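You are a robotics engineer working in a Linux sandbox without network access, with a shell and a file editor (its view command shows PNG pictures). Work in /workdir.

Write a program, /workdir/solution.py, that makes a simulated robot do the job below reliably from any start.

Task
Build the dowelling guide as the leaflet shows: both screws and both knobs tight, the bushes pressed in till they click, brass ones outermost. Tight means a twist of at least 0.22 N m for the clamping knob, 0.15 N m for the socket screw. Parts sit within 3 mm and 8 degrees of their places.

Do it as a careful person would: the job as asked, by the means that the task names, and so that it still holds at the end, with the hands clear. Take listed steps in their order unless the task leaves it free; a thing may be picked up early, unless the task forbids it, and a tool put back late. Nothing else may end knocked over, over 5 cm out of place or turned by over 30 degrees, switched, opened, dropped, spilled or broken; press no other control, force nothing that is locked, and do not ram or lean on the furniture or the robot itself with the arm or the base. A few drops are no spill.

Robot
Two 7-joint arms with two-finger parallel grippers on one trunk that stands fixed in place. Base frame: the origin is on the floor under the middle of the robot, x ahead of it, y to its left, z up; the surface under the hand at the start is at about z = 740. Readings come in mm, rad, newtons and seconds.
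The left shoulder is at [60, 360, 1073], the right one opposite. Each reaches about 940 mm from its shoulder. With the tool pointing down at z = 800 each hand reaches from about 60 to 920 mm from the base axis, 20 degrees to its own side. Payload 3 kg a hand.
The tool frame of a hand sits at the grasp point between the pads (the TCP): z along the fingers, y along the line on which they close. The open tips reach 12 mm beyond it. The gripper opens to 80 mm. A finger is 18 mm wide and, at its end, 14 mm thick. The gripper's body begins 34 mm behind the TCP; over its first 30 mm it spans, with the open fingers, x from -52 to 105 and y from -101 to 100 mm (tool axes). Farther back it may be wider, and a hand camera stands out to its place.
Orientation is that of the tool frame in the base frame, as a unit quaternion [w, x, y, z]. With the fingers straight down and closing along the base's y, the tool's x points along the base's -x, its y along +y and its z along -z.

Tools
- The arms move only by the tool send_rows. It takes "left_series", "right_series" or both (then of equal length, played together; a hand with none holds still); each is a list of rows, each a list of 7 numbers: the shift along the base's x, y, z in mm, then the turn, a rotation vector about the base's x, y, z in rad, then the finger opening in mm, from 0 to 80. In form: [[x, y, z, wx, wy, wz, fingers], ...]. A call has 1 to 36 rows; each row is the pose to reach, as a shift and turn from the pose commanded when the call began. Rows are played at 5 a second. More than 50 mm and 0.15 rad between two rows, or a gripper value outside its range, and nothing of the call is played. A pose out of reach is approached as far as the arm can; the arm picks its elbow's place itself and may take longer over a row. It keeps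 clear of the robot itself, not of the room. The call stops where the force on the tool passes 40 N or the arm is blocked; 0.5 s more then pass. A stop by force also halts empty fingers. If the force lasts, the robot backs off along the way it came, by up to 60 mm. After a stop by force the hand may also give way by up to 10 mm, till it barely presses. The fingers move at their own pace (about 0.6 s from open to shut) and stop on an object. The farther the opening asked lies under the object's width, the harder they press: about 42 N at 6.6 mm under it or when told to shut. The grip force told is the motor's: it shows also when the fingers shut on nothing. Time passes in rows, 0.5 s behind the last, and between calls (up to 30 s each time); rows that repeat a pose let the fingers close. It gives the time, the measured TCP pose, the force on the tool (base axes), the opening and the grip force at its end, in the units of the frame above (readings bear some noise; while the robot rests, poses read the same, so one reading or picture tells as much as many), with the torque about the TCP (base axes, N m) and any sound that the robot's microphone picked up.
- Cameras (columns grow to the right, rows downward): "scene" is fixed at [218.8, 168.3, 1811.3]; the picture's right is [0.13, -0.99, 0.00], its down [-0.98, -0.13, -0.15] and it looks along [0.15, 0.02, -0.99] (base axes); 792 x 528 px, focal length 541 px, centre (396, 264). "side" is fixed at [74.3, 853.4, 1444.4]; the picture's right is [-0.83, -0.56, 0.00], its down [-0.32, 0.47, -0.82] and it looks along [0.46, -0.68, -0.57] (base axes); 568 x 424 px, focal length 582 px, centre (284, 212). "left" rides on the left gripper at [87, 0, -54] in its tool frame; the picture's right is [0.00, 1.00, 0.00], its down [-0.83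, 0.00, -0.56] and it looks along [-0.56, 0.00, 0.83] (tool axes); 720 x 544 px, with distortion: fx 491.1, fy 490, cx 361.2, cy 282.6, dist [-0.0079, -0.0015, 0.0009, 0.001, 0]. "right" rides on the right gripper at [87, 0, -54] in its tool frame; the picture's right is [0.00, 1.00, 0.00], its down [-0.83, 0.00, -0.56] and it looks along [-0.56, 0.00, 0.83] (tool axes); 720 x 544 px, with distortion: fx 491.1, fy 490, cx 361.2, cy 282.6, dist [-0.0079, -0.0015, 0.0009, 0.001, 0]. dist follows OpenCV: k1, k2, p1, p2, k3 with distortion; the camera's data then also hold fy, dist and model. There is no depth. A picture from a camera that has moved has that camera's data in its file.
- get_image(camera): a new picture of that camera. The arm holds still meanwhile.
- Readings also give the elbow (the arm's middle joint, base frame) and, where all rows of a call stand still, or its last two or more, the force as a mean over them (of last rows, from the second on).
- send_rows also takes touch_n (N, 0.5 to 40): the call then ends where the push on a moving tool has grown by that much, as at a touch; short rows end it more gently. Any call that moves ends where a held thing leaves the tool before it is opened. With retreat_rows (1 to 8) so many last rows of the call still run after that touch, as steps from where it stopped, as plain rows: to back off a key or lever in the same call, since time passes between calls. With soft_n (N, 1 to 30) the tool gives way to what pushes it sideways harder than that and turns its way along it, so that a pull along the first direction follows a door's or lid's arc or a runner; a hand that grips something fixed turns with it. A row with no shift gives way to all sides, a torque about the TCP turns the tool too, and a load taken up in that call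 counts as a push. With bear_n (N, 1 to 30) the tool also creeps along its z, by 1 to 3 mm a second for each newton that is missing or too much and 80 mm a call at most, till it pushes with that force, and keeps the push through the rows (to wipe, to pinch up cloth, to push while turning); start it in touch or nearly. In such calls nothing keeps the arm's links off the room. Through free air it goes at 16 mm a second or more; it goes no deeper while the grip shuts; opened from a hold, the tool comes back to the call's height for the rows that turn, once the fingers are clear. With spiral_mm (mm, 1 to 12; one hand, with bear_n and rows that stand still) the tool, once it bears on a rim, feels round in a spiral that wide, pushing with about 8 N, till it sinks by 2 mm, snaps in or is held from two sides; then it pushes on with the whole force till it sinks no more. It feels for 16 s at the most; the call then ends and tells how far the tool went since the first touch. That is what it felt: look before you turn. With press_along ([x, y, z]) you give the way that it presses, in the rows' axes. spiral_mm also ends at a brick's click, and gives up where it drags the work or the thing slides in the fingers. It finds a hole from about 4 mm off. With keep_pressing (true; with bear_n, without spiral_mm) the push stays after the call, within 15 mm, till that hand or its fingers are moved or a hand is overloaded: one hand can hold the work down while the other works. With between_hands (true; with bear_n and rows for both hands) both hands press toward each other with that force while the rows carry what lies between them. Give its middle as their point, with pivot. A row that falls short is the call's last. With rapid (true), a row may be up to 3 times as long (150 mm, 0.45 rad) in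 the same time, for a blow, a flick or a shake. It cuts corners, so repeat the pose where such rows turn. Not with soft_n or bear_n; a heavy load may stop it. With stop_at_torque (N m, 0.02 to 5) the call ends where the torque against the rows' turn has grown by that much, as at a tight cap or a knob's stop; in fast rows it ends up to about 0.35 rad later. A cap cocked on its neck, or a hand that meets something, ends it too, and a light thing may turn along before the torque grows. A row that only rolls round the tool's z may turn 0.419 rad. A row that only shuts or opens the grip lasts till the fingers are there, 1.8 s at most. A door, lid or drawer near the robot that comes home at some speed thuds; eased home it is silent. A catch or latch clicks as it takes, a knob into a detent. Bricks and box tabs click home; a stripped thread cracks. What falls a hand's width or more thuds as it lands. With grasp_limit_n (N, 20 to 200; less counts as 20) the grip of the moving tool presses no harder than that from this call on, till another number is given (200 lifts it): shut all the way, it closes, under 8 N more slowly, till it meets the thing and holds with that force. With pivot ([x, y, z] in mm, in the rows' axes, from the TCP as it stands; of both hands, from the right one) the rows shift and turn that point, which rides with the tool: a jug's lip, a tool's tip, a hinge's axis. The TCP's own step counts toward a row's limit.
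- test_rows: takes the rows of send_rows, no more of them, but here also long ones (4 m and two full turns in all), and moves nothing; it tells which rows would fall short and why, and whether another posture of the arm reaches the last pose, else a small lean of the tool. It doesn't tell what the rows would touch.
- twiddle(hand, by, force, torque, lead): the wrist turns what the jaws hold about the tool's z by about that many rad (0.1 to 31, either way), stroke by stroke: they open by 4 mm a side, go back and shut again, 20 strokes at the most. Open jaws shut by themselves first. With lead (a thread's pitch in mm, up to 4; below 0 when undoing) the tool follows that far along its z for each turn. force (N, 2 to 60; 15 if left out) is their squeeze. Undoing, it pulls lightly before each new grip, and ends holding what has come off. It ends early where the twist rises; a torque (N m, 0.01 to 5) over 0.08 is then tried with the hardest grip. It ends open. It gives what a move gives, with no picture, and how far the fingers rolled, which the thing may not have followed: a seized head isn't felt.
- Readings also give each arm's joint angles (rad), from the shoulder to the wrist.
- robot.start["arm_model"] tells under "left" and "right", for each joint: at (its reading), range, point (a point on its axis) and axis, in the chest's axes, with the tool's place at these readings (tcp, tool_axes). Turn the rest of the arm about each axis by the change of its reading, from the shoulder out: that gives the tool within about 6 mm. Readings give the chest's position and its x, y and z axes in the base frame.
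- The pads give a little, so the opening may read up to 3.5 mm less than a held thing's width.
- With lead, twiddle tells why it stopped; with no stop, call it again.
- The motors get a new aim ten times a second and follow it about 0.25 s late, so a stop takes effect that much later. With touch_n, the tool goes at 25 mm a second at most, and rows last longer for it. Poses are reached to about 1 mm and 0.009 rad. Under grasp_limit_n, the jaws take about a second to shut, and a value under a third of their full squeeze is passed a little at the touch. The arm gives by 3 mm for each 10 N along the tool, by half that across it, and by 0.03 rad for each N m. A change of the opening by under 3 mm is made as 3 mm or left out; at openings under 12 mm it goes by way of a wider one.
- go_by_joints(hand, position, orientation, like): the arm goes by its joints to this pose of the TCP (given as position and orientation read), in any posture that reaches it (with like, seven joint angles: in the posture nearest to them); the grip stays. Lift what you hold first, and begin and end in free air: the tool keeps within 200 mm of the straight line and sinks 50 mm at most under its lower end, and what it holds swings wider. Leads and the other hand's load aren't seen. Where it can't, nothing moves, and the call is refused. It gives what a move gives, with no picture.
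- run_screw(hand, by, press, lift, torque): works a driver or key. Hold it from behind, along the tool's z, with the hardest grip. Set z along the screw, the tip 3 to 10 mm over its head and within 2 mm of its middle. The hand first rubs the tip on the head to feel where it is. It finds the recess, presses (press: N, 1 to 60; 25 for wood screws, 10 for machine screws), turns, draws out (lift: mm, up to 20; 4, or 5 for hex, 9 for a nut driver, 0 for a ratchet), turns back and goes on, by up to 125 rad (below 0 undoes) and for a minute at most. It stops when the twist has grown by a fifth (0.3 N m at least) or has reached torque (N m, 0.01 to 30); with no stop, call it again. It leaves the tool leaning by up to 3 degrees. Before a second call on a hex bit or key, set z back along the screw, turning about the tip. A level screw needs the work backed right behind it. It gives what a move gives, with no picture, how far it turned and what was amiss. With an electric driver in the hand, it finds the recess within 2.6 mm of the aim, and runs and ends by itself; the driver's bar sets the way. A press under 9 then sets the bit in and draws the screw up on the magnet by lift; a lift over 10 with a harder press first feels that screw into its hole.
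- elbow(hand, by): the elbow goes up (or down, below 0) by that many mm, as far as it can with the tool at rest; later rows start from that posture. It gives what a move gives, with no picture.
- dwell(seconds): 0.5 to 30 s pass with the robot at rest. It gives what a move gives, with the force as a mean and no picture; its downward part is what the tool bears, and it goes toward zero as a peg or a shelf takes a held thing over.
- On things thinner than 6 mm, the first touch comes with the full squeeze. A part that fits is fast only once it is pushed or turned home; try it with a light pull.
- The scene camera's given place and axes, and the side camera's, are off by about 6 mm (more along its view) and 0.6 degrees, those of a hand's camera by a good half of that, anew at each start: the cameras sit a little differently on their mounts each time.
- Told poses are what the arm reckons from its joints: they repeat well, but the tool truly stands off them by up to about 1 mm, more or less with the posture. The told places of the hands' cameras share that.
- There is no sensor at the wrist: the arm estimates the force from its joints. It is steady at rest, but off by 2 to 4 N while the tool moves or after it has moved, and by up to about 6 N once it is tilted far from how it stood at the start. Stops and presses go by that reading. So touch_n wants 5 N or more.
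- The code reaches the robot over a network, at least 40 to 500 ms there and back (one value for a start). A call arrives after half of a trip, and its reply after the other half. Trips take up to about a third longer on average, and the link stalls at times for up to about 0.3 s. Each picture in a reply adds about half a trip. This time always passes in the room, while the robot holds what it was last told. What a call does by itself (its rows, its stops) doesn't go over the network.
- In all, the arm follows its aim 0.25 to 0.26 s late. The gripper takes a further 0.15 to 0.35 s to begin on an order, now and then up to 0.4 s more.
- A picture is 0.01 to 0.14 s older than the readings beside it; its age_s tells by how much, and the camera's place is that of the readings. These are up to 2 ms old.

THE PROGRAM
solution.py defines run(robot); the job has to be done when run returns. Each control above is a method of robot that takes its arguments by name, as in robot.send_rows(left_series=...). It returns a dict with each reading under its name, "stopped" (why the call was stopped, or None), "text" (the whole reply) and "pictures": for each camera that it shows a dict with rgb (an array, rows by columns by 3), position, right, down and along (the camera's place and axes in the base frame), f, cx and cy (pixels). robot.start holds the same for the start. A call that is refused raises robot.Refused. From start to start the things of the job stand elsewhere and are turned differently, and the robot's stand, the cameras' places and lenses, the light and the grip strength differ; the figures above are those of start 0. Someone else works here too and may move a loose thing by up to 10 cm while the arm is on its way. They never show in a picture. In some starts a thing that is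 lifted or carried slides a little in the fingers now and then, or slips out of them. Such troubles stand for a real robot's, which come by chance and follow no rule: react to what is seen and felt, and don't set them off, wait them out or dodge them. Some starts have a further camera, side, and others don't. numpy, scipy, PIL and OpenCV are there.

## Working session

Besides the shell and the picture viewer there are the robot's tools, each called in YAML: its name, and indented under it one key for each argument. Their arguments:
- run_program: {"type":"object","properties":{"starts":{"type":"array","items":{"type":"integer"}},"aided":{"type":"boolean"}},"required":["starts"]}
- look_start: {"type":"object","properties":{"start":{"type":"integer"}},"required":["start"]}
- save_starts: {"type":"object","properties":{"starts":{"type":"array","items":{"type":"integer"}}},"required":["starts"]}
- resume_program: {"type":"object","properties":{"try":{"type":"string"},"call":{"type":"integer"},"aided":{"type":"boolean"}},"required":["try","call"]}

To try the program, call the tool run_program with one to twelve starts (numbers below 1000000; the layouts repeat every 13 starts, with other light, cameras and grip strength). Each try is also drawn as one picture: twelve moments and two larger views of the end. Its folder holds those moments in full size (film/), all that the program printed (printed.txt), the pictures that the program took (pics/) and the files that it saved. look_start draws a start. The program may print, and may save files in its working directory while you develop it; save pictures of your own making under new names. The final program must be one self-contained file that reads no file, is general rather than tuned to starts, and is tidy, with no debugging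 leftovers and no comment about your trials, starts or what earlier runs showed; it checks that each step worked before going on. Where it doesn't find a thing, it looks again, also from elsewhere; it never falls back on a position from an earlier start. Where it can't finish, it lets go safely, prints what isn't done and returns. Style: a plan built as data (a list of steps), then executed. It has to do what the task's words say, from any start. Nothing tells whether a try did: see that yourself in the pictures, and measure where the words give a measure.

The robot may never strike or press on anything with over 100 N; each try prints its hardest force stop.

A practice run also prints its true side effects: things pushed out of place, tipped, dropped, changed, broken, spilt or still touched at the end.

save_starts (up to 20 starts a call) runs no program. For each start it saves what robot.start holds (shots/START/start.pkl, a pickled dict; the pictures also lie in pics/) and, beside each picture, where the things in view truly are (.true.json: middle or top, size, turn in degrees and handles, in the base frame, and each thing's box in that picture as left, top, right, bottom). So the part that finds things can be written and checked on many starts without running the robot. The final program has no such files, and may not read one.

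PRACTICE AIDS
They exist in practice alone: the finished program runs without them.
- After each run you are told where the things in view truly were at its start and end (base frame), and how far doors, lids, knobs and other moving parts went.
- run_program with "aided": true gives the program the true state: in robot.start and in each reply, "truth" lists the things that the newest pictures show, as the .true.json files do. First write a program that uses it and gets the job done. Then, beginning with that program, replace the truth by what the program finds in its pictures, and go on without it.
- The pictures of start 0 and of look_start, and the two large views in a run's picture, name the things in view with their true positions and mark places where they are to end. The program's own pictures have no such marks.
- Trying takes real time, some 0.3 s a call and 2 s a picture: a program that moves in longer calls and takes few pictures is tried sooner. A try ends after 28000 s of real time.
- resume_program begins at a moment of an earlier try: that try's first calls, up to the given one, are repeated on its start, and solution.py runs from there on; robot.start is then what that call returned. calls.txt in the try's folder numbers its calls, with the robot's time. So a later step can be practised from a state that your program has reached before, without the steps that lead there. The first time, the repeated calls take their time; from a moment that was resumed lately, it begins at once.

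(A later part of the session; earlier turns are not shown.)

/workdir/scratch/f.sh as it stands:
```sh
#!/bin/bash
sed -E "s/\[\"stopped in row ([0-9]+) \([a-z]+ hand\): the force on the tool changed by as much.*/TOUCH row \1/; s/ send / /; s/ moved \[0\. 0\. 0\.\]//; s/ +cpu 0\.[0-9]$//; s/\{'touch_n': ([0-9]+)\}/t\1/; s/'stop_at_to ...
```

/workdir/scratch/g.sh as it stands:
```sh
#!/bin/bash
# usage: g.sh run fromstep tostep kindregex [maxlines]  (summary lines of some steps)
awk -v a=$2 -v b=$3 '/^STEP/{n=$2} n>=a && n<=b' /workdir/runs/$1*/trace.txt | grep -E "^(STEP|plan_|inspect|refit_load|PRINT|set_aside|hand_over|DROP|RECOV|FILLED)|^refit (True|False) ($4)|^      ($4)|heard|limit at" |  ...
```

```bash
cd /workdir && scratch/g.sh 037_start114 21 21 "brass" 170 150 | tail -n +36 | grep -vE "^      brass bush \[509|plan_pick NONE" | head -40; for s in 075 088 101 062; do grep -H "brass bush \[68" runs/*start${s#0}/trace.txt | head -2 | cut -c1-170; done; cat scratch/x2.py scratch/u9.py
```

```text
plan_drag left [684. 196. 771.] lean 0 shift [ 0. 55.  0.]  cpu 2.5
      brass bush [683.5 238.9 748.7] yaw 164.7 tilt 89.4 err[-2.5 -0.1 -0.3] yaw -3.0 tilt 90  [0.37, 0.32, 0.33, 0.96, 0.96, 0.96] cpu 5.0
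PRINT press a brass bush in: the brass bush does not keep still
      brass bush [684.6 239.5 747.7] yaw -120.0 tilt 92.1 err[-1.4  0.5 -1.3] yaw -3.0 tilt 90  [0.88, 1.07, 0.98, 1.19, 0.78, 0.87] cpu 3.2
plan_pick cost 114.6 left p[682.3 229.2 760.1] lean 12 yaw 85 held[ 3.1 11.8 -1. ] psi 83 w 14 o 23  cpu 1.7
inspect True brass bush [685.1 239.3 748.5] yaw 177.3 tilt 89.6 err[-0.9  0.3 -0.5] yaw -3.0 tilt 90 moved [ 0.5 -0.3  0.9] [0.91]
plan_pick cost 113.0 left p[683.2 226.9 759.1] lean 7 yaw 87 held[ 2.8 10.3 -2.5] psi 90 w 14 o 23  cpu 2.2
plan_drag left [685. 244. 770.] lean 0 shift [  -0. -100.    0.]  cpu 7.3
   #1294 2414.9 l 28 t25 p[686.2, 212.9, 770.5] F[0.3, 1.4, 0.5] T-0.04 w10.1 ['stopped in row 12 (left hand): the force on the tool passed its limit 
inspect True brass bush [685.7 209.9 748.8] yaw 13.6 tilt 89.9 err[-0.3 -0.1 -0.2] yaw -2.0 tilt 90 moved [ 1.  -0.2  0.1] [0.97]
      brass bush [685.7 209.9 748.8] yaw 13.6 tilt 89.9 err[-0.3 -0.1 -0.2] yaw -2.0 tilt 90  [0.4, 0.25, 0.26, 0.41, 0.4, 0.97] cpu 8.5
plan_pick cost 113.5 left p[683.7 196.5 760.2] lean 10 yaw 87 held[ 3.  11.1 -3.6] psi 83 w 14 o 23  cpu 2.7
inspect True brass bush [685.7 209.9 748.9] yaw 178.7 tilt 90.0 err[-0.3 -0.1 -0.1] yaw -2.0 tilt 90 moved [ 0. -0.  0.] [0.96]
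plan_pick cost 113.5 left p[683.8 196.5 760.2] lean 10 yaw 87 held[ 3.  11.1 -3.6] psi 83 w 14 o 23  cpu 2.5
plan_drag left [686. 215. 770.] lean 0 shift [  -0. -100.    0.]  cpu 12.6
      brass bush [686.8 111.9 748.2] yaw 54.3 tilt 88.3 err[-1.2  0.9 -0.8] yaw -1.0 tilt 90  [0.32, 0.3, 0.31, 0.91, 0.69, 0.68] cpu 5.2
inspect True brass bush [687.1 111.4 749.2] yaw 179.2 tilt 89.8 err[-0.9  0.4  0.2] yaw -1.0 tilt 90 moved [ 0.3 -0.5  1. ] [0.94]
plan_pick cost 111.3 right p[685.4  99.  759.8] lean 8 yaw 89 held[ 0.  10.7 -2.5] psi 90 w 14 o 23  cpu 2.3
refit True brass bush [687.  111.5 749.2] yaw 179.1 tilt 90.3 err[-1.   0.5  0.2] yaw -1.0 tilt 90 moved [-0.1  0.1 -0. ] [0.78, 0.77]
refit_load brass bush [686.8 111.5 797.6] yaw -179.5 tilt 89.3 err[-0.2 -0.5 -0.4] yaw 1.0 tilt 89 grasp [-12.3   0.6   8.9] rot 88.7  [0.77, 0.83, 0.
plan_put NONE
refit_load brass bush [441.4  15.1 977.4] yaw 173.2 tilt 42.7 err[-0.6  0.1 -0.6] yaw 62.0 tilt 45 grasp [-12.5   0.5   8.6] rot 86.5  [0.9]
refit_load brass bush [441.1  15.4 977.4] yaw 173.2 tilt 42.7 err[-0.9  0.4 -0.6] yaw 61.0 tilt 45 grasp [ 0.2  0.4 14.1] rot 0.2  [0.81]
hand_over cost 9.5 left p[443.6  24.4 987.7] lean 43 yaw 86 held[ 0.  0. 24.] psi 0 w 19.8 o 29.8  [0.9, 0.81]
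plan_put cost 0.4 left p[512.6  72.7 825. ] lean 0 yaw -92 held[-0.3 -0.1 24. ] psi 0 w 19 o 31
plan_put cost 0.4 left p[512.6  72.7 825. ] lean 0 yaw -92 held[-0.3 -0.1 24. ] psi 0 w 19 o 31
refit_load brass bush [513.3  72.7 861.2] yaw -1.8 tilt 2.2 err[ 0.3 -1.3 -0.8] yaw -112.0 tilt 2 grasp [ 0.3  0.5 15. ] rot 2.4  [0.81]
refit_load brass bush [513.2  72.9 825.3] yaw -1.1 tilt 0.0 err[ 0.2 -1.1 -0.7] yaw -112.0 tilt 1 grasp [ 0.2  0.6 15. ] rot 2.5  [0.92]
refit True brass bush [513.2  72.  809.9] yaw -1.5 tilt 0.0 err[ 0.2 -1.  -1.1] yaw -113.0 tilt 0 moved [ 0.1 -1.   0. ] [1.11]
   #1451 2694.3 l 12  p[514.7, 70.3, 832.2] F[2.4, 2.5, -0.1] T0.15 w8.9 ['heard: snap', 'stopped in row 10 (left hand): the force on the tool passed 
runs/031_start75/trace.txt:      brass bush [688.7  42.3 749. ] yaw -13.4 tilt 73.6   [0.98, 0.99, 0.98, 1.09, 1.08, 0.83] cpu 21.5
runs/031_start75/trace.txt:      brass bush [682.1  60.  749.1] yaw 86.1 tilt 89.1 err[ 1.1 -1.   0.1] yaw -14.0 tilt 90  [0.43, 0.31, 0.25, 0.84, 0.83, 0.8] cpu 6.8
runs/033_start88/trace.txt:      brass bush [688.6  42.5 748.8] yaw 1.6 tilt 74.0   [0.95, 0.96, 0.95, 1.06, 1.05, 1.03] cpu 20.5
runs/033_start88/trace.txt:      brass bush [688.6  42.5 748.8] yaw 1.6 tilt 74.0 err[-0.4 -0.5 -0.2] yaw -50.0 tilt 73
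runs/035_start101/trace.txt:      brass bush [688.2  43.3 748.8] yaw -2.2 tilt 73.6   [0.85, 0.94, 0.85, 1.04, 1.02, 1.04] cpu 18.2
runs/035_start101/trace.txt:      brass bush [688.2  43.3 748.8] yaw -2.2 tilt 73.6 
runs/029_start62/trace.txt:      brass bush [688.8  43.5 748.5] yaw -0.7 tilt 73.3   [0.98, 0.99, 0.98, 1.15, 1.16, 1.14] cpu 25.0
runs/029_start62/trace.txt:      brass bush [688.8  43.5 748.5] yaw -0.7 tilt 73.3 
exec(open('/workdir/scratch/v2.py').read())
cell=mkcell(sys.argv[1],int(sys.argv[2])); w=cell.world
save('o',[relimg(w.clutter),relimg(w.relief().heights)],cols=1,size=800)
exec(open('/workdir/scratch/v2.py').read())
def _mv(m): return f"cost {m.cost:5.1f} {m.hand.name:5s} lean {180-m.tool.tilt:.0f} yaw {m.hand.yaw(m.tool):.0f} held{m.held.p.round(1)} psi {180-m.held.tilt:.0f} w {m.width} o {m.opening}" if m.tool else 'NONE'
cell=mkcell(sys.argv[1],int(sys.argv[2])); w=cell.world; seat=PLAN[int(sys.argv[2])][2]
for th in w.loose(seat.kind):
    print(say(th),_mv(cell.plan_pick(th,seat)))
    if p:=cell.plan_drag(th):
        was=th.pose; h,tool,sh=p; th.pose=th.pose.shifted(sh); print('     drag',h.name,tool.p.round(),f'lean {180-tool.tilt:.0f} yaw {h.yaw(tool):.0f}',sh.round(),_mv(cell.plan_pick(th,seat))); th.pose=was
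    else: print('no drag')
h=w.relief().heights[350:620,340:470]; im=cv2.applyColorMap(np.clip((h-740)*4,0,255).astype(np.uint8),cv2.COLORMAP_TURBO)[::-1,::-1]; cv2.imwrite('scratch/o.png',cv2.resize(im,None,fx=3,fy=3,interpolation=0))
```

```bash
cd /workdir && grep -h -A0 " run_ " runs/037_start117/trace.txt runs/032_start83/trace.txt runs/037_start11[015]/trace.txt | cut -c1-520
```

```text
   #267 511.8 run_ r 0 {'by': 12, 'press': 10, 'lift': 5, 'torque': 0.45} p[507.7, 66.4, 899.9] F[0.4, -1.8, 1.8] T-0.03 w16.0 ['turned: 0.087', 'stopped: the twist has grown']
--
   #276 531.0 run_ r 0 {'by': 12, 'press': 10, 'lift': 5, 'torque': 0.45} p[505.7, 66.0, 900.0] F[0.5, -1.6, 2.2] T0.03 w16.0 ['turned: 0.087', 'stopped: the twist has grown']
--
   #285 600.6 run_ r 0 {'by': 12, 'press': 10, 'lift': 5, 'torque': 0.45} p[505.6, 157.5, 900.0] F[1.0, -1.2, 2.6] T0.02 w16.0 ['turned: 0.07', 'stopped: the twist has grown']
--
   #294 671.9 run_ r 0 {'by': 12, 'press': 10, 'lift': 5, 'torque': 0.45} p[507.6, 159.3, 901.7] F[-0.6, 1.8, -2.6] T-0.18 w16.0 ['turned: 0.0', 'stopped: the bit has found no recess']
--
   #303 690.1 run_ r 0 {'by': 12, 'press': 10, 'lift': 5, 'torque': 0.45} p[507.6, 160.7, 899.7] F[0.7, -1.2, 0.7] T0.04 w16.0 ['turned: 0.07', 'stopped: the twist has grown']
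--
   #292 545.5 run_ r 0 {'by': 12, 'press': 10, 'lift': 5, 'torque': 0.45} p[556.2, 18.6, 900.2] F[0.2, 0.9, 1.9] T-0.01 w15.9 ['turned: 0.332', 'stopped: the twist has grown']
--
   #301 564.8 run_ r 0 {'by': 12, 'press': 10, 'lift': 5, 'torque': 0.45} p[554.9, 19.5, 900.2] F[0.4, 0.8, 4.6] T0.03 w15.9 ['turned: 0.087', 'stopped: the twist has grown']
--
   #310 591.9 run_ r 0 {'by': 12, 'press': 10, 'lift': 5, 'torque': 0.45} p[557.4, 109.7, 900.1] F[-0.1, 1.5, 2.2] T0.0 w15.9 ['turned: 0.349', 'stopped: the twist has grown']
--
   #319 663.7 run_ r 0 {'by': 12, 'press': 10, 'lift': 5, 'torque': 0.45} p[557.0, 105.2, 904.8] F[-0.9, 1.5, 2.8] T-0.07 w15.9 ['turned: 0.0', 'stopped: the bit has found no recess']
--
   #400 784.6 run_ r 0 {'by': 12, 'press': 10, 'lift': 5, 'torque': 0.45} p[564.2, 109.5, 900.1] F[-1.8, 0.7, 2.2] T0.03 w15.9 ['turned: 0.332', 'stopped: the twist has grown']
--
   #409 802.9 run_ r 0 {'by': 12, 'press': 10, 'lift': 5, 'torque': 0.45} p[564.6, 110.5, 903.4] F[-0.8, 1.2, 3.0] T0.03 w15.9 ['turned: 0.07', 'stopped: the twist has grown']
--
   #377 713.7 run_ r 0 {'by': 12, 'press': 10, 'lift': 5, 'torque': 0.45} p[561.8, 6.8, 900.7] F[-0.5, 0.4, 0.0] T0.25 w16.0 ['turned: 0.087', 'stopped: the twist has grown']
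--
   #386 732.5 run_ r 0 {'by': 12, 'press': 10, 'lift': 5, 'torque': 0.45} p[561.6, 7.1, 900.6] F[-0.3, -1.5, 1.3] T0.36 w16.0 ['turned: 0.087', 'stopped: the twist has grown']
--
   #395 759.3 run_ r 0 {'by': 12, 'press': 10, 'lift': 5, 'torque': 0.45} p[561.3, -85.1, 900.5] F[-1.0, -1.0, 1.6] T0.22 w16.0 ['turned: 0.332', 'stopped: the twist has grown']
--
   #322 722.0 run_ r 0 {'by': 12, 'press': 10, 'lift': 5, 'torque': 0.45} p[559.3, 112.3, 898.6] F[0.3, -0.4, 0.0] T0.01 w16.0 ['turned: 0.367', 'stopped: the twist has grown']
--
   #331 752.8 run_ r 0 {'by': 12, 'press': 10, 'lift': 5, 'torque': 0.45} p[555.3, 19.6, 898.7] F[0.5, -0.4, -0.6] T-0.03 w16.0 ['turned: 0.349', 'stopped: the twist has grown']
--
   #310 588.8 run_ r 0 {'by': 12, 'press': 10, 'lift': 5, 'torque': 0.45} p[509.3, 109.9, 899.7] F[-0.5, -0.1, 1.1] T0.09 w15.9 ['turned: 0.349', 'stopped: the twist has grown']
--
   #319 615.8 run_ r 0 {'by': 12, 'press': 10, 'lift': 5, 'torque': 0.45} p[507.2, 16.3, 899.9] F[-0.6, 0.5, 1.0] T0.09 w15.9 ['turned: 0.087', 'stopped: the twist has grown']
--
   #328 634.5 run_ r 0 {'by': 12, 'press': 10, 'lift': 5, 'torque': 0.45} p[506.7, 17.1, 899.4] F[0.8, -0.3, 1.5] T0.15 w15.9 ['turned: 0.087', 'stopped: the twist has grown']
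```

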